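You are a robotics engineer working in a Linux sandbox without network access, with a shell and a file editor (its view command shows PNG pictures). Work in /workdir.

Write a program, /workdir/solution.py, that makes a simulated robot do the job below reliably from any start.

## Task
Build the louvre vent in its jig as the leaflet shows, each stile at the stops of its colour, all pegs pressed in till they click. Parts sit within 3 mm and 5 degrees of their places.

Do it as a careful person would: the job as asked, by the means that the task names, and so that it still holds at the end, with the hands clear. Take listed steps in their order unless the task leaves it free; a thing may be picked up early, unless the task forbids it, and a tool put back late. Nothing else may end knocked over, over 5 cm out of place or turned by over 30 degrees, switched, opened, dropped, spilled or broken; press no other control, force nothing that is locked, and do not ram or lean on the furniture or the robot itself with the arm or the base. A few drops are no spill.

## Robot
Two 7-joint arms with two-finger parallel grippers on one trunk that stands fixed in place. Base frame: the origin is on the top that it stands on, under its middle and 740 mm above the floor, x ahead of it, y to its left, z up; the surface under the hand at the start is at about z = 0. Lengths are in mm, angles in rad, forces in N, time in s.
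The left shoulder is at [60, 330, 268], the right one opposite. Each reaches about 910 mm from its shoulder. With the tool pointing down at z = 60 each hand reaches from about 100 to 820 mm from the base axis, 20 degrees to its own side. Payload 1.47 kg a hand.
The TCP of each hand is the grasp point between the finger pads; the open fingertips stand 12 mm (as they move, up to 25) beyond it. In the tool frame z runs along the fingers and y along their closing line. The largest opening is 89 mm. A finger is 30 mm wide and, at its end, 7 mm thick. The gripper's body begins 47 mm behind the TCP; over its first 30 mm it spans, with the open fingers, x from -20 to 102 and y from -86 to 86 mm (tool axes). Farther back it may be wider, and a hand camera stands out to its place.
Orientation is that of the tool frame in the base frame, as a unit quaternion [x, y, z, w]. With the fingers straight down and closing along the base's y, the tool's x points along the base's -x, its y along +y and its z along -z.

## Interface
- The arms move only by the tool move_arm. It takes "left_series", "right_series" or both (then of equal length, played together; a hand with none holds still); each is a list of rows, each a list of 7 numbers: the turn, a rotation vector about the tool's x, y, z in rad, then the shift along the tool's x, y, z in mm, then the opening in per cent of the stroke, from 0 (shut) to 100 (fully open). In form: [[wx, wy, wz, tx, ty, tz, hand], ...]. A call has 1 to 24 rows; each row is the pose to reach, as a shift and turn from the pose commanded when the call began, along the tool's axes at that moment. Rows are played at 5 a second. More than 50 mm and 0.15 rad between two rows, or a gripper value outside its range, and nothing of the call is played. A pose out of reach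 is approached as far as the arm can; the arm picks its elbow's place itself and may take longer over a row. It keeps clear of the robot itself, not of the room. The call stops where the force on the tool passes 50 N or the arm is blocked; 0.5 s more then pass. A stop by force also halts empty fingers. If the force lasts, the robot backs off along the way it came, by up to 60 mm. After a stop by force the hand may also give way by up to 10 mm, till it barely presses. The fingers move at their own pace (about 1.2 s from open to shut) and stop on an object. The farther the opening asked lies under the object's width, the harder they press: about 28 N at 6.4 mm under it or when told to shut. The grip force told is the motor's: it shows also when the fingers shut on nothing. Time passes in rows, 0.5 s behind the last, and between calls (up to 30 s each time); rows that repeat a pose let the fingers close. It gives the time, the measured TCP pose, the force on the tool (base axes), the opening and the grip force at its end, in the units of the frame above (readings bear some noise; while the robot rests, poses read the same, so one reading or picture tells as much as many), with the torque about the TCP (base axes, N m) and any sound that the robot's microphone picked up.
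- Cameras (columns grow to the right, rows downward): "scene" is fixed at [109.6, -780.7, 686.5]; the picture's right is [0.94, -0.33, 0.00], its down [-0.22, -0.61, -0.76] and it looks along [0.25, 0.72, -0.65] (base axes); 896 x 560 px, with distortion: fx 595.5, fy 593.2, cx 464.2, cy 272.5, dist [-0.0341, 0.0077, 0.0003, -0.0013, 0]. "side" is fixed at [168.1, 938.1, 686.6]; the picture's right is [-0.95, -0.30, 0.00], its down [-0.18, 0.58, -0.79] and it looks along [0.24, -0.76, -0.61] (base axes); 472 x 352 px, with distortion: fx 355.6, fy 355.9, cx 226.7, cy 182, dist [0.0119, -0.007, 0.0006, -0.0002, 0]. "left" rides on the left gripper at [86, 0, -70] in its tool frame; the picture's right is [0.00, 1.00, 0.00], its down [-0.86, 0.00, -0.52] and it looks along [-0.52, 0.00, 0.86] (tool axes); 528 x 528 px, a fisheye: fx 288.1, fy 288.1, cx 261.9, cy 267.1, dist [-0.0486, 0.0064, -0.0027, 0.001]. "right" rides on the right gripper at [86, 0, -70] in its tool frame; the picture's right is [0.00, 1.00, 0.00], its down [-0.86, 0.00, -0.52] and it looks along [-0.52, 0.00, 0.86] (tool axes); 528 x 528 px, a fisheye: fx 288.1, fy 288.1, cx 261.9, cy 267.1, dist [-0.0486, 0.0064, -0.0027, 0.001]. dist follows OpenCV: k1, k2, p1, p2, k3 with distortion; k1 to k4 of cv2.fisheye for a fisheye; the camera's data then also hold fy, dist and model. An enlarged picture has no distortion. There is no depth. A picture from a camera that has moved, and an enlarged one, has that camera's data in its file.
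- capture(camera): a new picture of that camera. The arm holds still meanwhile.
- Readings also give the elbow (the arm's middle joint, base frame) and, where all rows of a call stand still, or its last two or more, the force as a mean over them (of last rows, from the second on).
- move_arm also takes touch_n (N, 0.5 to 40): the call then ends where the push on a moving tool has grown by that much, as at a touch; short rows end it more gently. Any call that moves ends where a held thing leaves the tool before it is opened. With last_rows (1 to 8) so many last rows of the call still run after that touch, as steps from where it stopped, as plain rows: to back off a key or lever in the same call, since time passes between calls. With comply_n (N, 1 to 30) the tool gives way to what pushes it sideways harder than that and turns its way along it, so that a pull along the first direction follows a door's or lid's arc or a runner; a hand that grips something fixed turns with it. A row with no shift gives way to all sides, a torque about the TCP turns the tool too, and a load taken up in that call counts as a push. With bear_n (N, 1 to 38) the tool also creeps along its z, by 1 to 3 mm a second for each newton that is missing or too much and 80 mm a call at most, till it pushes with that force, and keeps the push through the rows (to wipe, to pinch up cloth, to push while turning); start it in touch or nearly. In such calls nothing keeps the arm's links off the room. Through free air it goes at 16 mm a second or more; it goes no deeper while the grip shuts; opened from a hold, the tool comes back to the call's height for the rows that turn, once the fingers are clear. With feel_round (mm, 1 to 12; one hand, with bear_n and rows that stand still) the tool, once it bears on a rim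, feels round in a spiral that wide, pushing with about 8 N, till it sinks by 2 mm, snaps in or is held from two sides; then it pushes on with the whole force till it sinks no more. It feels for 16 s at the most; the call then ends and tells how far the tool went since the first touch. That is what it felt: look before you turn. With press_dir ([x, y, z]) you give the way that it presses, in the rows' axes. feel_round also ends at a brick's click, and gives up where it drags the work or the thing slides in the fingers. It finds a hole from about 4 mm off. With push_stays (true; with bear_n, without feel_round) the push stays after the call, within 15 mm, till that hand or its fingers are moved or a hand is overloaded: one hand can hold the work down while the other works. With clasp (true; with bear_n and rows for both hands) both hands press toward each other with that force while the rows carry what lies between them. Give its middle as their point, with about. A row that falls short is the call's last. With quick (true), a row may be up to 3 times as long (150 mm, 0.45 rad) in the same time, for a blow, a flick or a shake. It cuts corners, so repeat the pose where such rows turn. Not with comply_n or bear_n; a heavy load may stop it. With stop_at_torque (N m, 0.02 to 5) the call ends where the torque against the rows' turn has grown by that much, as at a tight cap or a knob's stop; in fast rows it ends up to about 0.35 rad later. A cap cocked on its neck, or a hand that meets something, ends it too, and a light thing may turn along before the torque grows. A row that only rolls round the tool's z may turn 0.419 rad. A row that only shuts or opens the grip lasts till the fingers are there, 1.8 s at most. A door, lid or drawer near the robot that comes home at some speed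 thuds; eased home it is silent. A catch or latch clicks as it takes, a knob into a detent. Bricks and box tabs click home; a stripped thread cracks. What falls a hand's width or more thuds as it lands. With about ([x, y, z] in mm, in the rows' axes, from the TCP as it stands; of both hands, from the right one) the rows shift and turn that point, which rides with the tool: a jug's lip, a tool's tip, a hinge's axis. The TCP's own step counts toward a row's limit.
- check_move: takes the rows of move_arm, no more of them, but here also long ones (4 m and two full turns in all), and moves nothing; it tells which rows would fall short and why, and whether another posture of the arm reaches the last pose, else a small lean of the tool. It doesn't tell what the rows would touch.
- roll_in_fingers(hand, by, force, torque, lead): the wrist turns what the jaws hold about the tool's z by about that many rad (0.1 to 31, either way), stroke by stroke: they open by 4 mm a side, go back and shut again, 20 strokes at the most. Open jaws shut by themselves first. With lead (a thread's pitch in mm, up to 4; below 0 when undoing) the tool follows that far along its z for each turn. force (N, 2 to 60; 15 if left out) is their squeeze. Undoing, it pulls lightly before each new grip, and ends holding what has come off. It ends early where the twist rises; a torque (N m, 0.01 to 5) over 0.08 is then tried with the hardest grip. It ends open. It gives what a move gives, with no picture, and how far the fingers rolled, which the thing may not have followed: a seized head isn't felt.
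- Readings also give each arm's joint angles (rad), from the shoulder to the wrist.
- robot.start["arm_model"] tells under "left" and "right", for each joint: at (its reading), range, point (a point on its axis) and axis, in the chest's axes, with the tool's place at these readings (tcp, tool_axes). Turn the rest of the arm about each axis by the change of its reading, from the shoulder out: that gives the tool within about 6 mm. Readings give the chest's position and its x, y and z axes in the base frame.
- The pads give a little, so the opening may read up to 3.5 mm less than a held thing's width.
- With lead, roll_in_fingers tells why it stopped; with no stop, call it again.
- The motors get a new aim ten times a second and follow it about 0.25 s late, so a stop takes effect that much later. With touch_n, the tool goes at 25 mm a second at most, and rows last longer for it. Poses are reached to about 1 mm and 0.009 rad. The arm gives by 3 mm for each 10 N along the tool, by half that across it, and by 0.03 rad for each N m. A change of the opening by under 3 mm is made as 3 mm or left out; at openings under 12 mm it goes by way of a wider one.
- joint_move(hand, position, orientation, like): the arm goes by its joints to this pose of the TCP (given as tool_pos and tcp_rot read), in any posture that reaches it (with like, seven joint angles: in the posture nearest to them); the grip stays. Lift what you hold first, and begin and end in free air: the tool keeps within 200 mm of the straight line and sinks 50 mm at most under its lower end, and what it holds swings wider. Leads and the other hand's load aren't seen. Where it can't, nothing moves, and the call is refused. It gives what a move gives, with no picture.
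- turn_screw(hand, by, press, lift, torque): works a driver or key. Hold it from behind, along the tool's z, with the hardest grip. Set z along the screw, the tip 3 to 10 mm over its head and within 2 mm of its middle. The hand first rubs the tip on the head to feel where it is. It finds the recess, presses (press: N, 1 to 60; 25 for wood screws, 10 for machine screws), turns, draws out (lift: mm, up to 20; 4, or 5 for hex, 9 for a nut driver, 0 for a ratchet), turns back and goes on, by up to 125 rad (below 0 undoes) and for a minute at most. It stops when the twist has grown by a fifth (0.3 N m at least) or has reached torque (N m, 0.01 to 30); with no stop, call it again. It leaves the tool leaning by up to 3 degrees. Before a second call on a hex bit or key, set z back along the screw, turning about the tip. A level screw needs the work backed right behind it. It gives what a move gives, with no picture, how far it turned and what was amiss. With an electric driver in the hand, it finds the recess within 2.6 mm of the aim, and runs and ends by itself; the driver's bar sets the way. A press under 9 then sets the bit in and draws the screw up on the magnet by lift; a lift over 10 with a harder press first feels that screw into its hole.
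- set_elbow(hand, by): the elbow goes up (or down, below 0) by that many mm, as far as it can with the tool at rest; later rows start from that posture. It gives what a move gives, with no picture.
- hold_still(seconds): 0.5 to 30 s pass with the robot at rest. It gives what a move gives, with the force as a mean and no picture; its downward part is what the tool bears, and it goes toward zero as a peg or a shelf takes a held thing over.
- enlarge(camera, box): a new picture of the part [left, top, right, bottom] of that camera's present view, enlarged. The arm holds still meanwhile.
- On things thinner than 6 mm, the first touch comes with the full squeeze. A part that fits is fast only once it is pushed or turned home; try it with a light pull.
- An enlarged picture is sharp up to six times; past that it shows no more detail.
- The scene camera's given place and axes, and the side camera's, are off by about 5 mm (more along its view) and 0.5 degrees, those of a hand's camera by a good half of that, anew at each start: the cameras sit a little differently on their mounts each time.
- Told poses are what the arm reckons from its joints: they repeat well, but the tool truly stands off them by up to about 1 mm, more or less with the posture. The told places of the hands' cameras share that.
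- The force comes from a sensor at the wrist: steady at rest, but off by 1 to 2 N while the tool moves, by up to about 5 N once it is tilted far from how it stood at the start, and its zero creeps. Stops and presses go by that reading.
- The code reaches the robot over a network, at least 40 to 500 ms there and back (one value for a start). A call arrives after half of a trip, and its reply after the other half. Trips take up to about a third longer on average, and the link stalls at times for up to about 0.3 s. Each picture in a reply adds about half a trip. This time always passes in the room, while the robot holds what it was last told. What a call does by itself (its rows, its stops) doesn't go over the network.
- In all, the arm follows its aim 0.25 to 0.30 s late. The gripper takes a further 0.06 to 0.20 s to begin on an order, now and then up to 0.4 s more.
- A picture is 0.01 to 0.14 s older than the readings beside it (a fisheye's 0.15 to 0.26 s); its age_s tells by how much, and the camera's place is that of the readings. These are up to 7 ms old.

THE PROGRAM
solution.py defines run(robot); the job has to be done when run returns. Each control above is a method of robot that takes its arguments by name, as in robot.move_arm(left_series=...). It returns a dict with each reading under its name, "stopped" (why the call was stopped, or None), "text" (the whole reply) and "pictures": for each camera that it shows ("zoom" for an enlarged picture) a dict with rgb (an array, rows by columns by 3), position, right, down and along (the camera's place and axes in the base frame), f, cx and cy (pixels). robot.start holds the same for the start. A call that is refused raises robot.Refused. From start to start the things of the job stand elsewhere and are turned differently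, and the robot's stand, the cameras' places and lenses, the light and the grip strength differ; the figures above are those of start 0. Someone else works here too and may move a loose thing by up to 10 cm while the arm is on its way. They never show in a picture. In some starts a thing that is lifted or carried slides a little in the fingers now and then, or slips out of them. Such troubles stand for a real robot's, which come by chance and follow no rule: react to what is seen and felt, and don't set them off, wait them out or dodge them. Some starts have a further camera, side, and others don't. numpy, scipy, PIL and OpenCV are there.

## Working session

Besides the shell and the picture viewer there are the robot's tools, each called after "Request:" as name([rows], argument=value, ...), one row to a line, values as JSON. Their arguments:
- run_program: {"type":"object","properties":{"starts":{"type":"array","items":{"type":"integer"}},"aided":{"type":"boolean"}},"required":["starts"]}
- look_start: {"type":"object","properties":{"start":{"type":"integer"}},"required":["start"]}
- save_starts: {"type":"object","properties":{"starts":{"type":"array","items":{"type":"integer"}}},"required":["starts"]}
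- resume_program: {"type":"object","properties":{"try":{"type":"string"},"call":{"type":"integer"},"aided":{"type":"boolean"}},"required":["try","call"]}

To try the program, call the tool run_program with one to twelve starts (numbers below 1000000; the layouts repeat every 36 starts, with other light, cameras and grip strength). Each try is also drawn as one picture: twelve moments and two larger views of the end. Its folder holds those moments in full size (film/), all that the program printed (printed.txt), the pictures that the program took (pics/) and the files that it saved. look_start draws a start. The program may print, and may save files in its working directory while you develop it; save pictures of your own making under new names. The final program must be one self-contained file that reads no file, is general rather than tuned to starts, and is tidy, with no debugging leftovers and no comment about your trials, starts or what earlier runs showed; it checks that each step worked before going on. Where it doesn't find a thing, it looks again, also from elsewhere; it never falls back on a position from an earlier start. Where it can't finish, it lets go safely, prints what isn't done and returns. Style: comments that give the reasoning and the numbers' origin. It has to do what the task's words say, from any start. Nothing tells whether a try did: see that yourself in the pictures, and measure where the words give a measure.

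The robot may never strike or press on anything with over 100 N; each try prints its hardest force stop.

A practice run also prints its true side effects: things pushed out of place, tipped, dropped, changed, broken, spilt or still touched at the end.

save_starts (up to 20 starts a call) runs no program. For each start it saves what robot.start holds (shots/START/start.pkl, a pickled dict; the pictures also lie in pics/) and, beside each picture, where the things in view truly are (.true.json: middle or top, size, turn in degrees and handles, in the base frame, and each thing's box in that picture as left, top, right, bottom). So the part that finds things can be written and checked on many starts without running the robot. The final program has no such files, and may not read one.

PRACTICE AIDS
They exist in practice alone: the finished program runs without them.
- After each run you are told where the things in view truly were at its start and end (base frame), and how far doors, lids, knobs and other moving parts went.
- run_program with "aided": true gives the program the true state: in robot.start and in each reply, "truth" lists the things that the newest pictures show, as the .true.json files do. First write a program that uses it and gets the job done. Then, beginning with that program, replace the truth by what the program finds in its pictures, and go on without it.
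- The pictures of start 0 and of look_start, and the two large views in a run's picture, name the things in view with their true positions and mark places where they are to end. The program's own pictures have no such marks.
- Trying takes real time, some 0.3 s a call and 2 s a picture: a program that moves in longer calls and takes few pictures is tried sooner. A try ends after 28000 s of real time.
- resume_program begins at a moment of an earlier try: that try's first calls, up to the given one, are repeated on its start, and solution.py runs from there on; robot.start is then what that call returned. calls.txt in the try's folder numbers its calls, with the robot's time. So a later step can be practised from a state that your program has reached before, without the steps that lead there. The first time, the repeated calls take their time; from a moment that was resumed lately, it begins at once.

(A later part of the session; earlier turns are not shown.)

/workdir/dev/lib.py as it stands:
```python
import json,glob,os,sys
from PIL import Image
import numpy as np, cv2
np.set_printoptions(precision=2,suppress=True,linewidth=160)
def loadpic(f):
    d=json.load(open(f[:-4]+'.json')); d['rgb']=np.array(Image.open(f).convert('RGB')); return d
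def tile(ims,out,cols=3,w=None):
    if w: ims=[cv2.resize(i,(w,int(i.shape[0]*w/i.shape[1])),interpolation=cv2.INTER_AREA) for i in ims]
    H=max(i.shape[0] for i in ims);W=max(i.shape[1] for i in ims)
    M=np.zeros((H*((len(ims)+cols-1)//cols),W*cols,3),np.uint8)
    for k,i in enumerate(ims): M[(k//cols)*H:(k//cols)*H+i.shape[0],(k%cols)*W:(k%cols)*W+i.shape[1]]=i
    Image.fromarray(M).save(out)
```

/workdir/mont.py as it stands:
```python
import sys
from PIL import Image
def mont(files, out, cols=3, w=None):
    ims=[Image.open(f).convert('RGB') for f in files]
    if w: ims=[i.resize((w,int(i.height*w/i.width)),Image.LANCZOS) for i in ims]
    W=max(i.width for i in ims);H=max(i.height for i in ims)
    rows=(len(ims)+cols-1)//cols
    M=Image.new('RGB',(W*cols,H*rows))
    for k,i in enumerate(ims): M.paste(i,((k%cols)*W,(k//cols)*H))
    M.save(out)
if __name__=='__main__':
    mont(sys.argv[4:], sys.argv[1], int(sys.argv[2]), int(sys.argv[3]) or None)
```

```bash
cd /workdir; cat src/f_bench.py
```

```text
# ---------------------------------------------------------------------------------------------
# The bench: what stands on it, and how a hand gets about without touching it
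# ---------------------------------------------------------------------------------------------

class Thing:
    def __init__(self, shape, place, fixed=False):
        self.shape, self.place = shape, place
        self.fixed = fixed      # part of the room, or already in its place in the vent

    @property
    def middle(self):
        return apply(self.place, self.shape.middle)

    def solids(self, grow=0.0):
        return self.shape.solids(self.place, grow)


# How a thing can rest: its pose but for x, y and yaw, the height of its top, and the share of its
# edges that a true find shows (look-alikes stay below it).
Rest = namedtuple("Rest", "pose top share")
RESTS = {
    RED_STILE: [Rest(np.eye(4), 40, 0.6)],
    BLUE_STILE: [Rest(np.eye(4), 40, 0.6)],
    RAIL: [Rest(np.eye(4), 40, 0.62)],
    SLAT: [Rest(shift(z=30), 52, 0.55)],
    BLOCK: [Rest(np.eye(4), BLOCK_TOP, 0.6)],
    BEAD: [Rest(np.eye(4), 12, 0.65)],
    CORNER_PEG: [],
    BUTTON_PEG: [Rest(shift(7, 0, 7.85) @ turn(EY, np.radians(79)) @ shift(z=-26), 6, 0.6)],
}
KIT = {RED_STILE: 1, BLUE_STILE: 1, RAIL: 2, SLAT: 5, BLOCK: 1, BEAD: 2, CORNER_PEG: 4, BUTTON_PEG: 4}


def in_axes_of(place, turns, shifts):
    """A spread that is given about and along the bench's axes, in the axes of a thing."""
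    mix = place[:3, :3].T ** 2
    return np.sqrt(np.r_[mix @ np.square(turns), mix @ np.square(shifts)])


class Bench:
    def __init__(self, robot):
        self.arms = [Arm(robot, side) for side in ("right", "left")]
        self.active = None
        self.things = []
        self.lost_at = np.zeros(3)      # where a thing was last known to be before it went missing

    def all(self, shape, fixed=None):
        return [thing for thing in self.things if thing.shape is shape and fixed in (None, thing.fixed)]

    def solids(self, *but):
        return [one for thing in self.things if thing not in but and thing.shape is not POST
                for one in thing.solids(-0.25)]

    # ----- Getting about

    def room(self, tool, gap, but=None, load=()):
        """How far the hand, and the boxes that it carries, stay from all other things."""
        boxes, room = [*hand_boxes(gap), *load], 60.0
        for thing in self.things:
            if thing is not but and np.linalg.norm(thing.place[:3, 3] - tool[:3, 3]) < thing.shape.radius + 330:
                centre = apply(inv(tool), thing.place[:3, 3])[None]
                near = [one for one in (load if thing.shape is POST else boxes)
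                        if distances(centre, [one])[0] < thing.shape.radius + room]
                if near:
                    room = min(room, distances(apply(inv(tool) @ thing.place, thing.shape.skin), near).min())
        return room

    def route(self, arm, goal, gap):
        """Up, across and down: the lowest way that keeps 25 mm from everything, else the freest."""
        load = arm.load.shape.solids(inv(arm.grip)) if arm.load else ()
        start, routes = arm.aimed, []
        for height, round_about in itertools.product((110, 140, 170, 230, 340), (False, True)):
            way = [shift(z=max(0, height - end[2, 3])) @ end for end in (start, goal)]
            if round_about:
                # Half way there, 380 mm from the shoulder: clear of the arm's foot and the leaflet.
                steps = arm.between(way, 20, 0.1)
                hub = steps[len(steps) // 2]
                out = hub[:2, 3] - arm.shoulder[:2]
                way.insert(1, shift(*(380 * unit(out) - out)) @ hub)
            steps = arm.between(way, 35, 0.3)[:-1]
            room = min([self.room(tool, gap, arm.load, load) for tool in steps], default=60)
            cramped = min([np.hypot(*arm.posture(tool)[3][:2]) for tool in steps], default=200) < 170
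            routes.append((min(room, 25) - 10 * cramped, -len(routes), way))
            if routes[-1][0] == 25:
                break
        return [tool for tool in max(routes)[2] if apart(tool, start) > 1 and apart(tool, goal) > 1] + [goal]

    def travel(self, arm, goal, opening=None):
        self.use(arm)
        way = self.route(arm, goal, max(arm.gap, opening or 0))
        if not arm.move(*way, goal, opening=opening):       # the last pose twice, to come to rest
            raise Trouble(f"the {arm.side} hand was stopped on its way: {arm.stopped}")
        arm.raise_elbow()
        if apart(arm.tool, goal) > 2.5 or angle_apart(arm.tool, goal) > 0.03:
            arm.move(goal, goal)
            if apart(arm.tool, goal) > 2.5 or angle_apart(arm.tool, goal) > 0.03:
                raise Trouble(f"the {arm.side} hand fell short of its aim")

    def park(self, arm):
        """Out to the arm's own side, 330 mm up: higher than the leaflets, clear of the other arm."""
        side = 1 if arm.side == "left" else -1
        place = flat(arm.told_shoulder[0] + 260, arm.told_shoulder[1] + 190 * side, 330, 0.6 * side + np.pi)
        goal = inv(arm.origin) @ place @ DOWN
        if apart(arm.tool, goal) > 20:
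            arm.move(*self.route(arm, goal, arm.gap))
            arm.raise_elbow()

    def use(self, arm):
        """One arm works at a time. It is calibrated before its first job."""
        if arm is not self.active:
            for other in self.arms:
                if other is not arm:
                    self.park(other)
            self.active = arm
        if self.things and not arm.calibrated:
            arm.calibrated = True
            self.calibrate(arm)

    def view_pose(self, arm, point, distance, yaw, slant):
        """The camera looks at the point from that far, slant rad off the plumb line."""
        tool = turn(EZ, yaw) @ turn(EY, np.arctan2(-arm.camera[0, 2], arm.camera[2, 2]) - slant) @ DOWN
        return pose(point - distance * (tool @ arm.camera)[:3, 2] - (tool @ arm.camera)[:3, 3]) @ tool

    def look_over(self, point, height, shun=None):
        """Bring a camera over a point, or as near to that as a hand gets, and return its arm.

        With shun, a bearing, the camera comes from another side than that.
        """
        options = []
        for arm, yaw, back in itertools.product(self.arms, np.arange(12) * np.pi / 6, (0, 70, 140, 210)):
            spot = point[:2] + back * unit(arm.shoulder[:2] + (380, 0) - point[:2])
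            # The hand hides what lies far toward the fingers, so the point is kept 12 degrees
            # from the camera's plumb line.
            tool = flat(*spot, height + CAMERA_AT[2], yaw) @ shift(CAMERA_AT[0] - 0.2 * height) @ DOWN
            cost = (arm.strain(tool) + back / 25 + 2.5 * (arm is not self.active) + angle_apart(arm.tool, tool) / 4
                    + 4 * (shun is not None and abs(wrap(yaw - shun)) < 1.2))
            options.append((cost, len(options), arm, tool))
        for cost, _, arm, tool in sorted(options):
            if cost < np.inf and self.room(tool, FULL_GAP) > 25:
                self.use(arm)
                if arm.reaches([tool]):
                    self.travel(arm, tool, FULL_GAP)
                    return arm
        raise Trouble("no hand can look at that place")

    # ----- The jig, and each camera's calibration on it

    def jig_views(self):
        """The pictures from the start, then new ones from high up, near and far from each shoulder."""
        for arm in self.arms:
            yield arm.first_view
        for arm, (x, y) in itertools.product(self.arms, ((340, -200), (340, 100), (480, -100))):
            side = 1 if arm.side == "left" else -1
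            self.travel(arm, flat(*(arm.shoulder[:2] + (x, y * side)), 380, np.pi) @ DOWN, FULL_GAP)
            yield arm.look()

    def find_jig(self):
        """From here on, all poses are in the jig's frame."""
        for view in self.jig_views():
            plan = Plan(view, view.eye + 100 * view.frame[:3, 2], 420, PLATE, 2.0)
            for guess in plan.search(JIG, np.eye(4), 2, 0.04):
                guess = max(guess, guess @ HALF_TURN, key=lambda place: plan.looks_like(JIG, place, np.mean))
                place, share = fit([view], JIG, guess, [0.005, 0.005, 0.04, 5, 5, 4], 5)
                if share > 0.55 and plan.looks_like(JIG, place, np.mean) > 0.3:
                    origin = flat(*place[:2, 3], 0, yaw_of(place))
                    for arm in self.arms:
                        arm.origin = origin
                    feet = [(0, 0)] + [arm.told_shoulder[:2] for arm in self.arms]
                    self.things = [Thing(JIG, np.eye(4), True)]
                    self.things += [Thing(POST, inv(origin) @ shift(*foot), True) for foot in feet]
                    return
        raise Trouble("the jig was not found")

    def find_leaflet(self):
        """It is the one tall thing near the work. Until it is found, the hands stay above it."""
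        for spot in ((60, 0), (100, -150), (100, 150)):
            view = self.look_over(np.array(spot, float), 420).look()
            for guess in Plan(view, (150, spot[1]), 400, 0, 3.0).search(LEAFLET, np.eye(4), 3, 0.03):
                place, share = fit([view], LEAFLET, guess, [0.002, 0.03, 0.04, 20, 20, 1], 18)
                if share > 0.78:
                    self.things.append(Thing(LEAFLET, place, True))
                    return
        raise Trouble("the leaflet was not found")

    def calibrate(self, arm):
        """The camera's true place on the hand, and the jig's in this arm's reckoning.

        The jig is measured from several sides and slants. Only the right camera place makes all
        these measurements agree.
        """
        outward = np.arctan2(*-arm.shoulder[1::-1]) + np.pi
        cameras, jigs = [], []
        for twist, slant in ((1.7, 0.15), (1.7, 0.85), (0, 0.55), (0, 0.1), (-1.7, 0.15), (-1.7, 0.85)):
            tools = [self.view_pose(arm, PLATE * EZ + np.r_[out * unit(-arm.shoulder[:2]), 0], 270, outward + twist, slant)
                     for out in (0, 50, -50, 100)]
            tool = min(tools, key=arm.strain)
            if self.room(tool, FULL_GAP) < 25 or not arm.reaches([tool]):
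                continue
            self.travel(arm, tool, FULL_GAP)
            view, others = arm.look(), self.solids(*self.all(JIG))
            place, _ = fit([view], JIG, np.eye(4), [0.02] * 3 + [8] * 3, 10, others)
            place, share = fit([view], JIG, place, [0.02] * 3 + [8] * 3, 2, others)
            if share > 0.45:
                cameras.append(view.told)
                jigs.append(inv(view.frame) @ place)
        if len(jigs) < 3:
            raise Trouble(f"the {arm.side} camera could not be calibrated")

        def misses(twelve):
            mount, origin = from_six(twelve[:6]), arm.origin @ from_six(twelve[6:])
            errors = [to_six(inv(origin) @ camera @ mount @ jig) / ([0.002] * 3 + [0.4] * 3)
                      for camera, jig in zip(cameras, jigs)]
            return np.concatenate([*errors, twelve[:6] / ([0.006] * 3 + [4] * 3)])

        best = optimize.least_squares(misses, np.zeros(12), x_scale=([0.01] * 3 + [1] * 3) * 2, loss="soft_l1")
        arm.mount, arm.origin = from_six(best.x[:6]), arm.origin @ from_six(best.x[6:])
        note("calib", arm.side, len(jigs), best.x[:3] * 1000, best.x[3:6], best.x[6:9] * 1000, best.x[9:], np.abs(best.fun).max())

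    # ----- The loose parts

    def measure(self, view, thing, reach=4.0, but=None):
        """Fit a resting thing anew. Returns its pose and the share of its edges that were found."""
        others = self.solids(thing, but)
        spin = min(0.1, reach / thing.shape.radius)
        spread = in_axes_of(thing.place, (0.01, 0.01, spin), (reach, reach, 1.0))
        if thing.shape is SLAT:
            spread[0] = 0.06        # the slots of the rack let it lean
        return fit([view], thing.shape, thing.place, spread, reach, others)

    def overlaps(self, shape, place):
        points = apply(place, shape.skin)
        return [thing for thing in self.things if (distances(points, thing.solids()) < -1.5).mean() > 0.03]

    def search(self, view, shape, centre, radius):
        """Add to the known things what the view shows of this shape."""
        small = shape.radius < 60
        for rest in RESTS[shape]:
            plan = Plan(view, centre, radius, rest.top, 1.25 if small else 2.0)
            finds = []
            for guess in plan.search(shape, rest.pose, KIT[shape] + 3, 0.13 if small else 0.04):
                thing = Thing(shape, guess)
                thing.place, share = self.measure(view, thing, 2.0 if small else 5.0)
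                looks = plan.looks_like(shape, thing.place)
                in_sight = view.sees(apply(thing.place, shape.skin)).mean()
                note("cand", shape.name, thing.middle, share, looks, in_sight) if share > 0.45 and looks > 0.1 else 0
                if share > rest.share and looks > 0.25 and in_sight > 0.85:
                    finds.append((share + looks / 4, len(finds), thing))
            for _, _, thing in sorted(finds, reverse=True):
                if len(self.all(shape)) < KIT[shape] and not self.overlaps(shape, thing.place):
                    self.things.append(thing)
                    show(view, [thing], "found")

    def search_block(self):
        """Which pegs stand in the block's holes."""
        for block in self.all(BLOCK):
            arm = self.look_over(block.middle, 210)
            view = arm.look(np.vstack([apply(shift(z=z) @ block.place, BLOCK.body(1e4)) for z in (0, 38)]))
            block.place = max((self.measure(view, Thing(BLOCK, block.place @ spin), but=block) for spin in (np.eye(4), HALF_TURN)),
                              key=lambda result: result[1])[0]
            top = np.median(view.brightness(apply(block.place, [(x, 0, BLOCK_TOP) for x in BLOCK_HOLES])))
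            for x, y in itertools.product(BLOCK_HOLES, (18, -18)):
                foot = block.place @ shift(x, y, BLOCK_FLOOR)
                # A pale peg fills its hole with light; a black one shows by its outline.
                light = np.median(view.brightness(apply(foot, lattice(box(-2, 2, -2, 2, 12, 12), 2)))) / top
                share = fit([view], BUTTON_PEG, foot, [0.03, 0.03, 0, 0.7, 0.7, 0.7], 1.5, block.solids(-0.25))[1]
                shape = CORNER_PEG if y > 0 and light > 0.45 else BUTTON_PEG if share > 0.5 else None
                note("hole", x, y, light, share)
                if shape in self.missing(KIT) and self.overlaps(shape, foot) in ([], [block]):
                    self.things.append(Thing(shape, foot))

    def missing(self, shapes):
        return [shape for shape in shapes if len(self.all(shape)) < KIT[shape]]

    def survey(self, shapes, spots, height):
        """Look over one spot after another, until nothing of these shapes is missing."""
        for spot in spots:
            if not self.missing(shapes):
                break
            view = self.look_over(np.array(spot, float), height).look()
            for shape in self.missing(shapes):
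                self.search(view, shape, spot, 1.1 * height)
```

```bash
cd /workdir; cat src/g_steps.py; cat build.py dev/wrap.py
```

```text
# ---------------------------------------------------------------------------------------------
# Grips: the tool's pose in a thing's frame. The fingers always close along the thing's y.
# ---------------------------------------------------------------------------------------------

Grip = namedtuple("Grip", "tool width opening cost")


def fingers_at(point, yaw, lean, width):
    """The tool that closes square to yaw, leans toward yaw, and has its fingertips' lowest edge
    level with the point. Both ways round: with the camera behind and in front."""
    ends = shift(*point) @ turn(EZ, yaw) @ shift(z=15 * abs(np.sin(lean))) @ turn(EY, lean)
    return [ends @ flip @ DOWN @ shift(z=-fingertip(width)) for flip in (np.eye(4), HALF_TURN)]


def bar_grips(thing):
    """From above and across a long part: by its middle, or off it and leaning where room is short."""
    width, level, play, furthest = {RED_STILE: (32, 18, 14, 60), BLUE_STILE: (32, 18, 14, 60), RAIL: (30, 27, 14, 45),
                                    BEAD: (32, 1.8, 14, 75), SLAT: (8, 2, 10, 40)}[thing.shape]
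    grips = []
    for along, lean, spare in itertools.product(np.linspace(-furthest, furthest, 5), (0, -0.25, 0.25), (play, 6)):
        cost = abs(along) / 30 + abs(lean) * 8 + (spare < play)
        grips += [Grip(tool @ shift(-12 * (thing.shape is SLAT)), width, width + spare, cost) for tool in fingers_at((along, 0, level), 0, lean, width)]
    return grips


def standing_grips(peg):
    """From above, by the top of a peg that stands in a hole."""
    level = peg.shape.length - 11
    return [Grip(tool, peg.shape.width, peg.shape.width + 10, abs(lean) * 8)
            for yaw, lean in itertools.product(np.arange(6) * np.pi / 6, (0, -0.25, 0.25))
            for tool in fingers_at((0, 0, level), yaw, lean, peg.shape.width)]


def turns_of(shape, seat):
    """All the poses in which a part fills its seat."""
    count = 12 if isinstance(shape, Peg) else 2 if shape.symmetric else 1
    return [seat @ turn(EZ, 2 * np.pi * k / count) for k in range(count)]


class Job(Bench):

    # ----- Taking

    def awkward(self, arm, tool, gap, thing):
        strain = arm.strain(tool)
        room = self.room(tool, gap, thing) if strain < np.inf else 0
        return strain + max(0, 5 - room) if room > 0.5 else np.inf

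    def seat_for(self, arm, thing, grip, width, seats):
        """Of the seats, the one that this arm serves best with this grip; None if there is none."""
        costs = [self.awkward(arm, seat @ grip, width + 6, thing) for seat in seats]
        for k in np.argsort(costs)[:3]:
            if costs[k] < np.inf and arm.reaches([shift(z=60) @ seats[k] @ grip, seats[k] @ grip]):
                return seats[k]
        return None

    def plan(self, thing, grips, seats):
        """An arm and a grip that can both take the thing and bring it to one of the seats."""
        options = []
        for arm, grip in itertools.product(self.arms, grips):
            cost = (grip.cost + 1 * (arm is not self.active) + arm.strain(thing.place @ grip.tool)
                    + min(arm.strain(seat @ grip.tool) for seat in seats))
            options.append((cost, len(options), arm, grip))
        # Room is slow to reckon, so it is added only for options that could still be the best.
        checked = []
        for bound, k, arm, grip in sorted(options) + [(np.inf, -1, None, None)]:
            while checked and min(checked)[0] <= bound:
                checked.sort()
                _, _, best_arm, best = checked.pop(0)
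                self.use(best_arm)
                tool = thing.place @ best.tool
                if (best_arm.reaches([tool @ shift(z=-70), tool])
                        and self.seat_for(best_arm, thing, best.tool, best.width, seats) is not None):
                    return best_arm, best
            if bound == np.inf:
                return None
            cost = (grip.cost + 1 * (arm is not self.active) + self.awkward(arm, thing.place @ grip.tool, grip.opening, thing))
            if cost < np.inf:
                cost += min(self.awkward(arm, seat @ grip.tool, grip.width + 6, thing) for seat in seats)
            if cost < np.inf:
                checked.append((cost, k, arm, grip))

    def look_at(self, arm, thing):
        if isinstance(thing.shape, Peg):
            return arm.look(apply(thing.place, thing.shape.body(1e4) * 1.3))
        return arm.look()

    def lose(self, thing, why):
        self.things.remove(thing)
        self.lost_at = thing.middle
        return Trouble(f"the {thing.shape.name} {why}")

    def confirm(self, arm, thing, reach):
        """Measure a resting thing from where the hand is. False if it is not there any more."""
        view = self.look_at(arm, thing)
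        place, share = self.measure(view, thing, reach)
        note("confirm", thing.shape.name, arm.side, share, to_six(inv(thing.place) @ place))
        show(view, [Thing(thing.shape, place)], "take")
        if share > (0.3 if thing.shape is CORNER_PEG else 0.5):
            thing.place = place
            return True
        return False

    def take(self, thing, arm, grip):
        """Look at the thing from 70 mm before it, feel the way down, look again, grip and lift."""
        note("take", to_six(grip.tool), grip[1:])
        self.travel(arm, thing.place @ grip.tool @ shift(z=-70), grip.opening)
        if not self.confirm(arm, thing, 4.0):
            raise self.lose(thing, "is not where it was seen")
        tool = thing.place @ grip.tool
        arm.move(tool @ shift(z=-45), tool, tool, touch_n=6)
        if apart(arm.tool, tool) > 2.5 or not self.confirm(arm, thing, 1.0):
            arm.move(tool @ shift(z=-70))
            raise self.lose(thing, "did not come between the fingers")
        arm.set_gap(0)
        if not grip.width - 4.5 < arm.gap < grip.width + 2:
            arm.set_gap(grip.opening)
            arm.move(tool @ shift(z=-70))
            raise self.lose(thing, "was not gripped")
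        arm.load, arm.grip, arm.width = thing, inv(thing.place) @ arm.tool, arm.gap
        arm.move(shift(z=35) @ arm.aimed, stride=12)

    # ----- Putting

    def vent(self):
        """The jig and all that is built into it so far, as one shape."""
        vent = Shape("vent")
        for thing in self.things:
            if thing.fixed and thing.shape not in (POST, LEAFLET):
                vent.add(apply(thing.place, thing.shape.points), thing.shape.tangents @ thing.place[:3, :3].T)
                vent.boxes += thing.solids()
        return vent

    def sight(self, view, others):
        """Where the vent appears in this view. The arm's own errors change with its posture."""
        seen, share = fit([view], self.vent(), np.eye(4), [0.003, 0.003, 0.004, 1.2, 1.2, 1.2], 2.5, others)
        note("sight", share, to_six(seen))
        return seen

    def hold_over(self, arm, hover):
        """Hold the load at hover, and see how it sits in the fingers and where the vent is."""
        thing = arm.load
        self.travel(arm, hover @ arm.grip)
        thing.place = arm.tool @ inv(arm.grip)
        view = self.look_at(arm, thing)
        turns, shifts = (np.sqrt(arm.grip[:3, :3] ** 2 @ np.square(spread)) for spread in ((0.01, 0.06, 0.01), (3, 0.7, 2)))
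        place, share = fit([view], thing.shape, thing.place, np.r_[turns, shifts], 3.0)
        note("held", share, to_six(inv(thing.place) @ place))
        if share < 0.4:
            raise Trouble(f"the {thing.shape.name} is not in the fingers as it was")
        thing.place, arm.grip = place, inv(place) @ arm.tool
        seen = self.sight(view, thing.solids(0.5))
        show(view, [thing, Thing(self.vent(), seen)], "held")
        return seen

    def let_go(self, arm, width):
        thing = arm.load
        thing.place = arm.tool @ inv(arm.grip)
        arm.load = None
        arm.set_gap(width + 6)
        arm.move(arm.aimed @ shift(z=-25), stride=12)

    def inspect(self, arm, thing, seat):
        """Measure a part that was let go, against the vent. Returns how far it is off its seat."""
        self.travel(arm, arm.aimed @ shift(z=-35), FULL_GAP)
        view = self.look_at(arm, thing)
        seen = self.sight(view, thing.solids(0.5))
        place, share = fit([view], thing.shape, seen @ seat, [0.02] * 3 + [2] * 3, 3.0, [(seen @ m, h - 0.25) for m, h in self.vent().boxes] if isinstance(thing.shape, Peg) else ())
        show(view, [Thing(thing.shape, place), Thing(self.vent(), seen)], "inspect")
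        thing.place = inv(seen) @ place
        off = np.linalg.norm(apply(thing.place, thing.shape.body(1e4)) - apply(seat, thing.shape.body(1e4)), axis=1).max()
        note("inspect", thing.shape.name, share, to_six(inv(seat) @ thing.place), off)
        return off if share > 0.4 else np.inf

    def fetch(self, shape, seat, grips_of):
        if shape in self.missing(KIT):
            self.survey([shape], [self.lost_at[:2]], 300)
        if not self.all(shape, False):
            raise Trouble(f"no {shape.name} was found")
        thing = min(self.all(shape, False), key=lambda thing: apart(thing.place, seat))
        choice = self.plan(thing, grips_of(thing), turns_of(shape, seat))
        if choice is None:
            raise Trouble(f"no hand can bring the {shape.name} to its place")
        arm, grip = choice
        self.take(thing, arm, grip)
        turned = self.seat_for(arm, thing, arm.grip, grip.width, turns_of(shape, seat))
        return arm, grip, turned

    def lay_in(self, shape, seat, way):
        """way: the part's poses as it goes in, in the seat's frame; the first is where to look."""
        arm, grip, turned = self.fetch(shape, seat, bar_grips)
        thing = arm.load
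        way = [seat @ step @ inv(seat) @ turned for step in way]
        seen = self.hold_over(arm, way[0])
        arm.move(seen @ way[1] @ arm.grip)
        arm.move(*[seen @ step @ arm.grip for step in way[2:]], stride=4, touch_n=12)
        note("in", to_six(inv(seen @ turned) @ arm.tool @ inv(arm.grip)), arm.force)
        self.let_go(arm, grip.width)
        if self.inspect(arm, thing, turned) > 3.5:
            raise Trouble(f"the {shape.name} is not in its seat")
        thing.fixed = True

    def put_stile(self, shape, side):
        self.lay_in(shape, flat(STILE_X * side, 0, PLATE, -np.pi / 2), [shift(z=22), shift(z=14), shift(z=-2.5)])

    def put_slat(self, k):
        ends = [apply(stile.place, (k * GROOVE_PITCH + GROOVE_MOUTH, 0, 40)) for stile in self.all(RED_STILE) + self.all(BLUE_STILE)]
        mouth = pose((ends[0] + ends[1]) / 2) @ turn(EZ, np.arctan2(*(ends[1] - ends[0])[1::-1]))
        seat = mouth @ turn(EX, np.pi / 4) @ shift(z=22 - GROOVE_LENGTH)
        way = [shift(x, y, z) @ turn(EY, tip) for x, y, z, tip in (
            (-1.5, 1.5, 68, 0.05), (-1.5, 1.5, 61, 0.05), (-1.5, 1.5, 52, 0.05), (1.5, 1.5, 52, 0.05), (1.5, 1.5, 48.5, 0),
            (1.0, -0.8, 47.5, 0), (0, -0.6, 40, 0), (0, 0, 30, 0), (0, 0, -3, 0))]
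        self.lay_in(SLAT, seat, way)

    def put_rail(self, side):
        tip = turn(EY, 0.04)
        out = 1.5 * side
        way = [shift(-1.5, out, 34) @ tip, shift(-1.5, out, 28) @ tip, shift(-1.5, out, 20.5) @ tip, shift(1.6, out, 20.5) @ tip,
               shift(1.0, out, 14), shift(0, out / 3, 5), shift(0, 0, -2.5)]
        self.lay_in(RAIL, shift(0, RAIL_Y * side, PLATE), way)

    def put_bead(self, stile):
        self.lay_in(BEAD, stile.place @ shift(z=40), [shift(z=10), shift(z=5), shift(z=-1.5)])

    def put_peg(self, shape, mouth, depth):
        seat = mouth @ shift(z=-depth)
        arm, grip, turned = self.fetch(shape, mouth @ shift(z=-14), standing_grips)
        thing = arm.load
        at_mouth = turned @ shift(z=14)
        seen = self.hold_over(arm, at_mouth @ shift(z=6))
        arm.move(seen @ at_mouth @ shift(z=3) @ arm.grip)
        for z in (-6, -14, -22, -30, -36, -40):
            ok = arm.move(seen @ at_mouth @ shift(z=z) @ arm.grip, stride=3, touch_n=8)
            note("in", to_six(inv(seen @ at_mouth) @ arm.tool @ inv(arm.grip)), arm.force, arm.said[:200])
            if not ok:
                break
        tool = arm.aimed
        for k in range(1, 12):
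            ok = arm.move(shift(z=-2 * k) @ tool, stride=2)
            note("press", to_six(inv(seen @ at_mouth) @ arm.tool @ inv(arm.grip)), arm.force, arm.said[:100], arm.said[-200:])
            if not ok or arm.force[2] > 42 or "click" in arm.said:
                break
        arm.move(arm.tool)
        self.let_go(arm, grip.width)
        self.inspect(arm, thing, at_mouth @ shift(z=-depth))
        thing.fixed = True

    def attempt(self, name, step):
        for _ in range(4):
            try:
                return step()
            except Trouble as trouble:
                print(f"{name}: {trouble}")
                for arm in self.arms:
                    if arm.load and arm.gap < arm.width - 3:
                        self.lose(arm.load, "")
                        arm.load = None
                    if arm.load:
                        raise
        raise Trouble(name)

    def prepare(self):
        self.find_jig()
        self.find_leaflet()
        self.survey([RED_STILE, BLUE_STILE, RAIL], [(0, -300), (-100, -350), (100, -350)], 380)
        self.survey([SLAT, BLOCK, BEAD, BUTTON_PEG], [(-40, 330), (160, 330), (0, 500)], 360)
        self.search_block()

    def steps(self):
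        yield "look round", self.prepare
        yield "red stile", lambda: self.put_stile(RED_STILE, -1)
        yield "blue stile", lambda: self.put_stile(BLUE_STILE, 1)
        for k in range(-2, 3):
            yield f"slat {k + 3}", functools.partial(self.put_slat, k)
        for side in (-1, 1):
            yield "rail", functools.partial(self.put_rail, side)
        for rail, x in itertools.product(self.all(RAIL), (-STILE_X, STILE_X)):
            yield "corner peg", functools.partial(self.put_peg, CORNER_PEG, rail.place @ shift(x, 0, 40), 40)
        for stile in self.all(RED_STILE) + self.all(BLUE_STILE):
            yield "cover bead", functools.partial(self.put_bead, stile)
import sys,glob,base64,zlib,re
# build.py [last=N] [state=path] | final
a=dict(x.split('=') if '=' in x else (x,1) for x in sys.argv[1:])
src=''.join(open(f).read() for f in sorted(glob.glob('/workdir/src/*.py')))
if 'final' in a:
    src=re.sub(r'^ *(note|show)\(.*\n','',src,flags=re.M)
else:
    st=base64.b64encode(zlib.compress(open(glob.glob(a['state'])[0],'rb').read())).decode() if 'state' in a else ''
    if st: print(glob.glob(a['state']))
    src+=f"\nSTATE={st!r}\nLAST={a.get('last',99)}\n"+open('/workdir/dev/wrap.py').read()
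compile(src,'solution.py','exec')
open('/workdir/solution.py','w').write(src)

# ======== development wrapper ========
import pickle, base64, time, traceback, zlib
np.set_printoptions(precision=2, suppress=True, linewidth=220)
DEV = dict(n=0, shown=0)
def fmt(a):
    if isinstance(a, (float, np.floating)): return f"{a:.2f}"
    if isinstance(a, np.ndarray) and a.shape == (6,): return f"<{np.degrees(a[:3]).round(1)} {a[3:].round(1)}>"
    return str(a).replace("\n", " / ")
def note(*args): print(f"[{DEV['n']}]", *map(fmt, args))
def show(view, things, tag):
    s = 2 if view.rgb.shape[0] < 600 else 1
    im = cv2.resize(view.rgb.astype(np.uint8), None, fx=s, fy=s, interpolation=cv2.INTER_CUBIC)
    for k, t in enumerate(things):
        _, px, *_ = drawn_edges(view, t.shape, t.place, things[0].solids(0.5) if k else ())
        for u in px: cv2.circle(im, tuple(np.round(((u + 0.5) * s - 0.5) * 16).astype(int)), 14, (0, 255, 0) if k == 0 else (0, 200, 255), -1, cv2.LINE_AA, 4)
    DEV['shown'] += 1
    cv2.imwrite(f"o{DEV['n']:04d}_{tag}{DEV['shown'] if tag == 'found' else ''}.jpg", im[..., ::-1])
class Logged:
    def __init__(self, robot):
        self.r, self.start, self.Refused = robot, robot.start, robot.Refused
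        self.log = open("log.txt", "w")
    def __getattr__(self, name):
        def call(**kw):
            DEV['n'] += 1
            t = time.time()
            try: r = getattr(self.r, name)(**kw)
            except self.Refused as e:
                print(DEV['n'], name, "REFUSED", e, file=self.log, flush=True); note("REFUSED", name, e); raise
            side = next((k[:-7] for k in kw if k.endswith("_series")), kw.get("hand"))
            out = [DEV['n'], name, side, {k: (len(v) if k.endswith("_series") else v) for k, v in kw.items()}, f"{time.time() - t:.1f}s"]
            if side and side + "_tool_pos" in r:
                out += [r['clock']] + [np.array(r[f"{side}_{k}"]) for k in ("tool_pos", "force", "finger_gap", "joint angles")] + [r['stopped']]
                extra = {k: v for k, v in r.items() if k not in self.start and k != 'truth' and 'joints allow' not in k}
                if extra: out.append(extra)
            elif name == "check_move": out.append(r['text'][:200])
            if 'truth' in r: DEV['truth'] = r['truth']
            print(*out, file=self.log, flush=True)
            return r
        return call
SHAPES = {s.name: s for s in globals().copy().values() if isinstance(s, Shape)}
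def dump(job, k):
    st = dict(k=k, n=DEV['n'], active=job.active and job.active.side, things=[(t.shape.name, {a: b for a, b in vars(t).items() if a != 'shape'}) for t in job.things],
              arms=[{a: b for a, b in vars(arm).items() if a not in ('robot', 'first_view', 'load')} for arm in job.arms],
              first=[{a: b for a, b in job.arms[0].robot.start['pictures'][s].items() if a != 'rgb'} for s in ('right', 'left')],
              start={a: b for a, b in job.arms[0].robot.start.items() if a not in ('pictures', 'text', 'truth')})
    pickle.dump(st, open(f"state{k:02d}_{DEV['n']}.pkl", "wb"))
def run(robot):
    robot = Logged(robot); first = 0
    if STATE:
        st = pickle.loads(zlib.decompress(base64.b64decode(STATE)))
        robot.start = dict(st['start'], text='', pictures={s: dict(p, rgb=np.zeros((528, 528, 3), np.uint8) + 60) for s, p in zip(('right', 'left'), st['first'])})
    job = Job(robot)
    if STATE:
        first, DEV['n'] = st['k'], st['n']
        for arm, d in zip(job.arms, st['arms']):
            vars(arm).update(d)
            if arm.side == st['active']: job.active = arm
        for name, d in st['things']:
            t = Thing(SHAPES[name], None); vars(t).update(d); job.things.append(t)
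    t0 = time.time()
    try:
        for k, (name, step) in enumerate(job.steps()):
            if k < first: continue
            if k >= LAST: break
            dump(job, k); note("=====", k, name, f"{time.time() - t0:.0f}s")
            (job.attempt(name, step) if hasattr(job, 'attempt') else step())
        else:
            dump(job, k + 1); note("===== ALL DONE")
    except Exception:
        print(traceback.format_exc())
    if hasattr(job, 'finish') and LAST > 50: job.finish()
    note("end", f"{time.time() - t0:.0f}s", f"cpu {time.process_time():.0f}s")
```

```bash
cd /workdir; cat runs/010_start0/printed.txt | cut -c1-220; ls runs/010_start0 | head -80; cat dev/off.py
```

```text
[92] ===== 3 slat 1 0s
[94] take <[-180.    0.    0.] [-12.    0.   26.8]> (8, 14, np.float64(1.0))
[96] confirm slat right 0.83 <[-0.4  0.6 -0.3] [ 0.3 -0.4 -1.4]>
[98] confirm slat right 0.67 <[-0.3  0.1  0.2] [-0.3  0.   0.4]>
[103] held 0.78 <[ 0.   2.6 -0.3] [-1.5 -0.2 -4.1]>
[103] sight 0.79 <[0.1 0.3 0.1] [-1.  -0.5 -0.1]>
[105] in <[ 0.2 -0.3 -0.1] [ 1.3  0.3 -0.1]> [ 0.3 -4.9  7.9]
[109] sight 0.79 <[-0.1  0.5  0.2] [ 0.  -0.5  0.5]>
[109] inspect slat 0.87 <[0.1 0.3 0.4] [-0.2 -0.3 -1.9]> 2.40
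[109] ===== 4 slat 2 32s
[111] take <[-180.    0.    0.] [-12.    0.   26.8]> (8, 14, np.float64(1.0))
[113] confirm slat right 0.82 <[ 1.7  0.7 -0.2] [ 0.9  0.6 -1.1]>
[115] confirm slat right 0.64 <[-0.2 -0.5 -0.1] [ 0.2  0.1 -1.5]>
[120] held 0.92 <[0.  3.1 0.1] [-1.  -0.2 -0.1]>
[120] sight 0.75 <[-0.   0.5  0.2] [-0.2 -0.2  0.5]>
[122] in <[ 0.   0.5 -0.1] [ 0.2  0.5 -1.7]> [ 0.7 -3.4  4.7]
[126] sight 0.73 <[-0.1  0.6  0.1] [-0.3 -0.   0.5]>
[126] inspect slat 0.86 <[-0.2 -0.7  0.2] [-0.7 -0.3 -0.4]> 1.80
[126] ===== 5 slat 3 65s
[128] take <[-180.    0.    0.] [-12.    0.   26.8]> (8, 14, np.float64(1.0))
[130] confirm slat right 0.89 <[-1.5  0.1  0. ] [-0.5 -0.3 -0.6]>
[132] confirm slat right 0.65 <[-0.6 -1.1  0.2] [-0.2 -0.   2.1]>
[137] held 0.88 <[ 0.2  0.2 -0.2] [ 0.4 -0.5 -0.3]>
[137] sight 0.75 <[0.  0.5 0.1] [ 0.1 -0.2  0.5]>
[139] in <[ 0.1 -0.3 -0. ] [ 0.5 -0.6  0.1]> [-2.9 -7.3  6.9]
[143] sight 0.75 <[-0.   0.5  0.1] [0.1 0.2 0.6]>
[143] inspect slat 0.87 <[ 0.1 -1.3  0.2] [ 0.1 -0.3  0.4]> 2.32
[143] ===== 6 slat 4 105s
[145] take <[-180.    0.    0.] [-12.    0.   26.8]> (8, 14, np.float64(1.0))
[147] confirm slat right 0.85 <[-1.1  0.5  0. ] [ 0.  -1.4 -1. ]>
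[149] confirm slat right 0.74 <[-1.4  0.6  0. ] [-0.7 -0.1 -0.6]>
[154] held 0.90 <[-0.   2.2 -0.1] [-0.4 -0.  -2.5]>
[154] sight 0.79 <[-0.1  0.5  0.1] [-0.1  0.1  1. ]>
[156] in <[-0.  -0.3  0.6] [-0.5  1.   8.4]> [-0.2 -1.8  1.5]
[160] sight 0.78 <[-0.   0.6  0.1] [ 0.1 -0.1  1.4]>
[160] inspect slat 0.78 <[-0.2  0.7  1. ] [0.3 0.7 0.1]> 2.41
[160] ===== 7 slat 5 137s
[162] take <[-180.    0.    0.] [-12.    0.   26.8]> (8, 18, np.float64(0.0))
[164] confirm slat right 0.87 <[0.2 0.6 0.2] [-0.7 -0.4 -1.3]>
[166] confirm slat right 0.76 <[1.1 0.3 0.1] [-0.4  0.1 -0.6]>
[171] held 0.91 <[ 0.1  3.  -0.8] [-0.6  0.3 -3.3]>
[171] sight 0.74 <[0.1 0.6 0.1] [ 0.  -0.2  1.1]>
[173] in <[ 0.3 -0.6  0.5] [0.1 1.6 9.4]> [-0.7 -0.6  2.5]
[177] sight 0.73 <[0.  0.5 0.1] [ 0.1 -0.9  1.1]>
[177] inspect slat 0.59 <[ 3.1 -0.5 -1. ] [-0.7 -0.1  1.3]> 3.60
slat 5: the slat is not in its seat
[179] take <[-180.    0.    0.] [-12.    0.   26.8]> (8, 18, np.float64(0.0))
[181] confirm slat right 0.34 <[ 0.2 -0.  -1.2] [-0.1 -0.5 -1.5]>
slat 5: the slat is not where it was seen
[184] cand slat [-10.37  50.79  29.66] 0.64 0.92 1.00
[184] cand slat [ 1.32 21.24 30.  ] 0.98 0.94 1.00
[184] cand slat [ -5.54 -64.7   30.56] 0.50 0.95 1.00
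[184] cand slat [  2.14 -14.52  29.75] 0.73 0.37 1.00
[184] cand slat [ -1.56 -98.21  30.01] 0.48 0.82 1.00
[184] cand slat [  4.47 -34.35  30.11] 0.66 0.18 1.00
slat 5: no slat was found
[187] cand slat [-10.32  50.71  29.56] 0.66 0.94 1.00
[187] cand slat [ 1.32 21.09 30.  ] 0.99 0.96 1.00
[187] cand slat [ -5.42 -64.96  30.61] 0.50 0.89 1.00
[187] cand slat [ -2.01 -14.6   29.81] 0.74 0.46 1.00
[187] cand slat [ -1.22 -98.24  29.86] 0.50 0.80 1.00
slat 5: no slat was found
Traceback (most recent call last):
  File "solution.py", line 1429, in run
    (job.attempt(name, step) if hasattr(job, 'attempt') else step())
     ~~~~~~~~~~~^^^^^^^^^^^^
  File "solution.py", line 1339, in attempt
    raise Trouble(name)
<run_path>.Trouble: slat 5

[187] end 178s cpu 9s
calls.txt
film
film.png
log.txt
o0096_take.jpg
o0098_take.jpg
o0103_held.jpg
o0109_inspect.jpg
o0113_take.jpg
o0115_take.jpg
o0120_held.jpg
o0126_inspect.jpg
o0130_take.jpg
o0132_take.jpg
o0137_held.jpg
o0143_inspect.jpg
o0147_take.jpg
o0149_take.jpg
o0154_held.jpg
o0160_inspect.jpg
o0164_take.jpg
o0166_take.jpg
o0171_held.jpg
o0177_inspect.jpg
o0181_take.jpg
pics
printed.txt
solution.py
state03_92.pkl
state04_109.pkl
state05_126.pkl
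state06_143.pkl
state07_160.pkl
# offline helpers: load the sources, views with a run's calibration
import sys; sys.path.insert(0,'/workdir/dev')
from lib import *
import pickle
def note(*a): print(*a)
def show(*a): pass
for _f in sorted(glob.glob('/workdir/src/*.py')): exec(compile(open(_f).read(),_f,'exec'))
CAM=pose((86,0,-70),np.array([[0,1,0],[-0.8558,0,-0.5173],[-0.5173,0,0.8558]]).T)
def state(run,k='*'): return pickle.load(open(sorted(glob.glob(f'/workdir/runs/{run}*/state{k}*.pkl'))[-1],'rb'))
def picfile(run,n):
    d=glob.glob(f'/workdir/runs/{run}*')[0]
    if not os.path.exists(d+'/log.txt'): return glob.glob(f'{d}/pics/{n:03d}_*.png')[0]
    ns=[int(l.split()[0]) for l in open(d+'/log.txt') if l.split()[1] in ('capture','enlarge')]
    fs=sorted(glob.glob(d+'/pics/*.png'),key=lambda f:int(os.path.basename(f).split('_')[0]))
    return fs[len(fs)-len(ns):][ns.index(n)]
def getview(run,n,arm,gap=88.8):
    f=picfile(run,n)
    v=View(loadpic(f),inv(arm['origin']),arm['mount'],[],arm['tint'])
    v.tool=inv(arm['origin'])@v.told@inv(CAM); v.blockers=[(v.tool@m,h+1) for m,h in hand_boxes(gap)[:8]]
    return v
def overlay(view,items,s=2,others=()):
    im=cv2.resize(view.rgb.astype(np.uint8),None,fx=s,fy=s,interpolation=cv2.INTER_CUBIC)
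    for shape,place in items:
        _,px,*_=drawn_edges(view,shape,place,others)
        for u in px: cv2.circle(im,tuple(np.round(((u+0.5)*s-0.5)*16).astype(int)),14,(0,255,0),-1,cv2.LINE_AA,4)
    return im
```

View /workdir/start0/pics/000_scene.png

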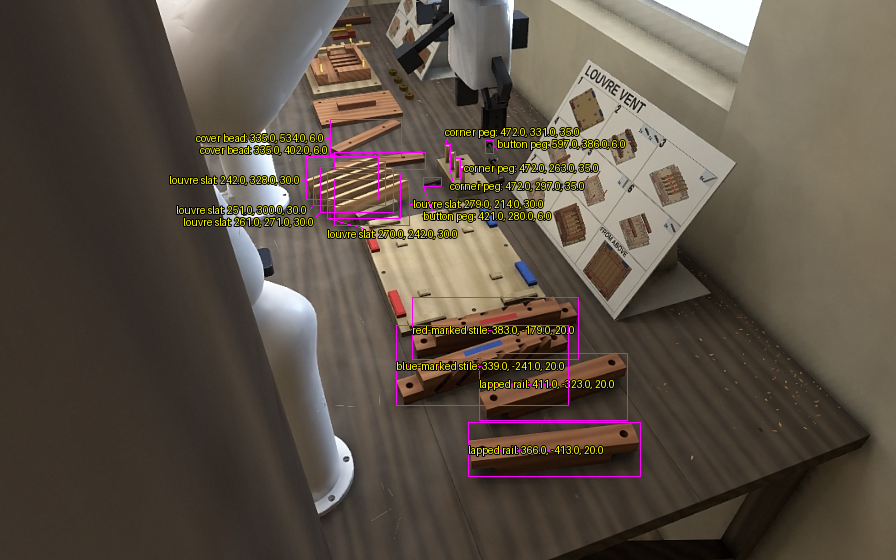

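```bash
cd /workdir; python3 mont.py /tmp/a.png 2 900 runs/010_start0/o0149_take.jpg runs/010_start0/o0154_held.jpg runs/010_start0/o0137_held.jpg runs/010_start0/o0160_inspect.jpg; sed -n '52,70p' runs/010_start0/log.txt | cut -c1-260
```

```text
144 check_move right {'right_series': 2} 0.4s every row is in reach
145 check_move right {'right_series': 2} 0.2s every row is in reach
146 move_arm right {'right_series': 11} 1.9s 218.2 [237.  295.2 126.8] [ 0.   0.2 -0.3] 14.5 [ 1.15  0.73  0.21  1.31 -0.15  1.12  1.06] None
147 capture None {'camera': 'right'} 0.7s
148 move_arm right {'right_series': 4, 'touch_n': 6} 2.4s 222.2 [238.6 294.8  56. ] [-0.1 -0.1 -0.1] 14.5 [ 1.16  0.83  0.2   1.34 -0.18  1.    1.08] None
149 capture None {'camera': 'right'} 0.9s
150 move_arm right {'right_series': 1} 1.5s 223.7 [238.6 294.8  56.2] [-0.2  0.1  0. ] 8.0 [ 1.16  0.83  0.2   1.34 -0.18  1.    1.08] None {'left_mean force': [0.21, 0.05, 0.01], 'right_mean force': [-0.14, -0.03, 0.06]}
151 move_arm right {'right_series': 3} 1.7s 225.0 [238.7 294.7  91. ] [-0.1 -0.1 -0.6] 8.0 [ 1.15  0.78  0.2   1.32 -0.17  1.07  1.07] None
152 check_move right {'right_series': 2} 0.3s every row is in reach
153 move_arm right {'right_series': 14} 4.4s 229.0 [350.9 -88.  100.9] [ 0.5 -0.7  0.5] 8.0 [ 0.54 -0.1  -0.16  2.7   1.34  0.77 -0.78] None
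154 capture None {'camera': 'right'} 0.7s
155 move_arm right {'right_series': 1} 1.2s 230.3 [352.  -84.1  98.9] [ 0.5 -0.8  0.5] 8.0 [ 0.55 -0.1  -0.14  2.71  1.4   0.73 -0.8 ] None
156 move_arm right {'right_series': 21, 'touch_n': 12} 9.7s 235.1 [350.8 -47.   60.5] [-0.2 -1.8  1.5] 8.0 [ 0.62  0.07 -0.07  2.65  1.75  0.65 -1.04] stopped in row 21 (right hand): the force on the tool changed by as much as was asked; the commanded pose now
157 move_arm right {'right_series': 1} 2.4s 236.7 [351.2 -47.1  59.7] [ 0.6 -0.9  1. ] 14.0 [ 0.62  0.07 -0.07  2.65  1.74  0.66 -1.03] None {'left_mean force': [0.28, 0.17, 0.14], 'right_mean force': [0.29, -0.91, 1.23]}
158 move_arm right {'right_series': 3} 0.8s 238.0 [349.9 -65.4  76.7] [ 0.6 -0.7  0.9] 14.0 [ 0.59 -0.02 -0.09  2.7   1.64  0.67 -0.96] None
159 move_arm right {'right_series': 4} 0.9s 239.5 [349.  -90.8 100.4] [ 0.2 -0.9  1.1] 88.8 [ 0.55 -0.15 -0.13  2.76  1.47  0.69 -0.84] None
160 capture None {'camera': 'right'} 0.7s
161 check_move right {'right_series': 2} 0.3s every row is in reach
162 check_move right {'right_series': 2} 0.1s every row is in reach
```

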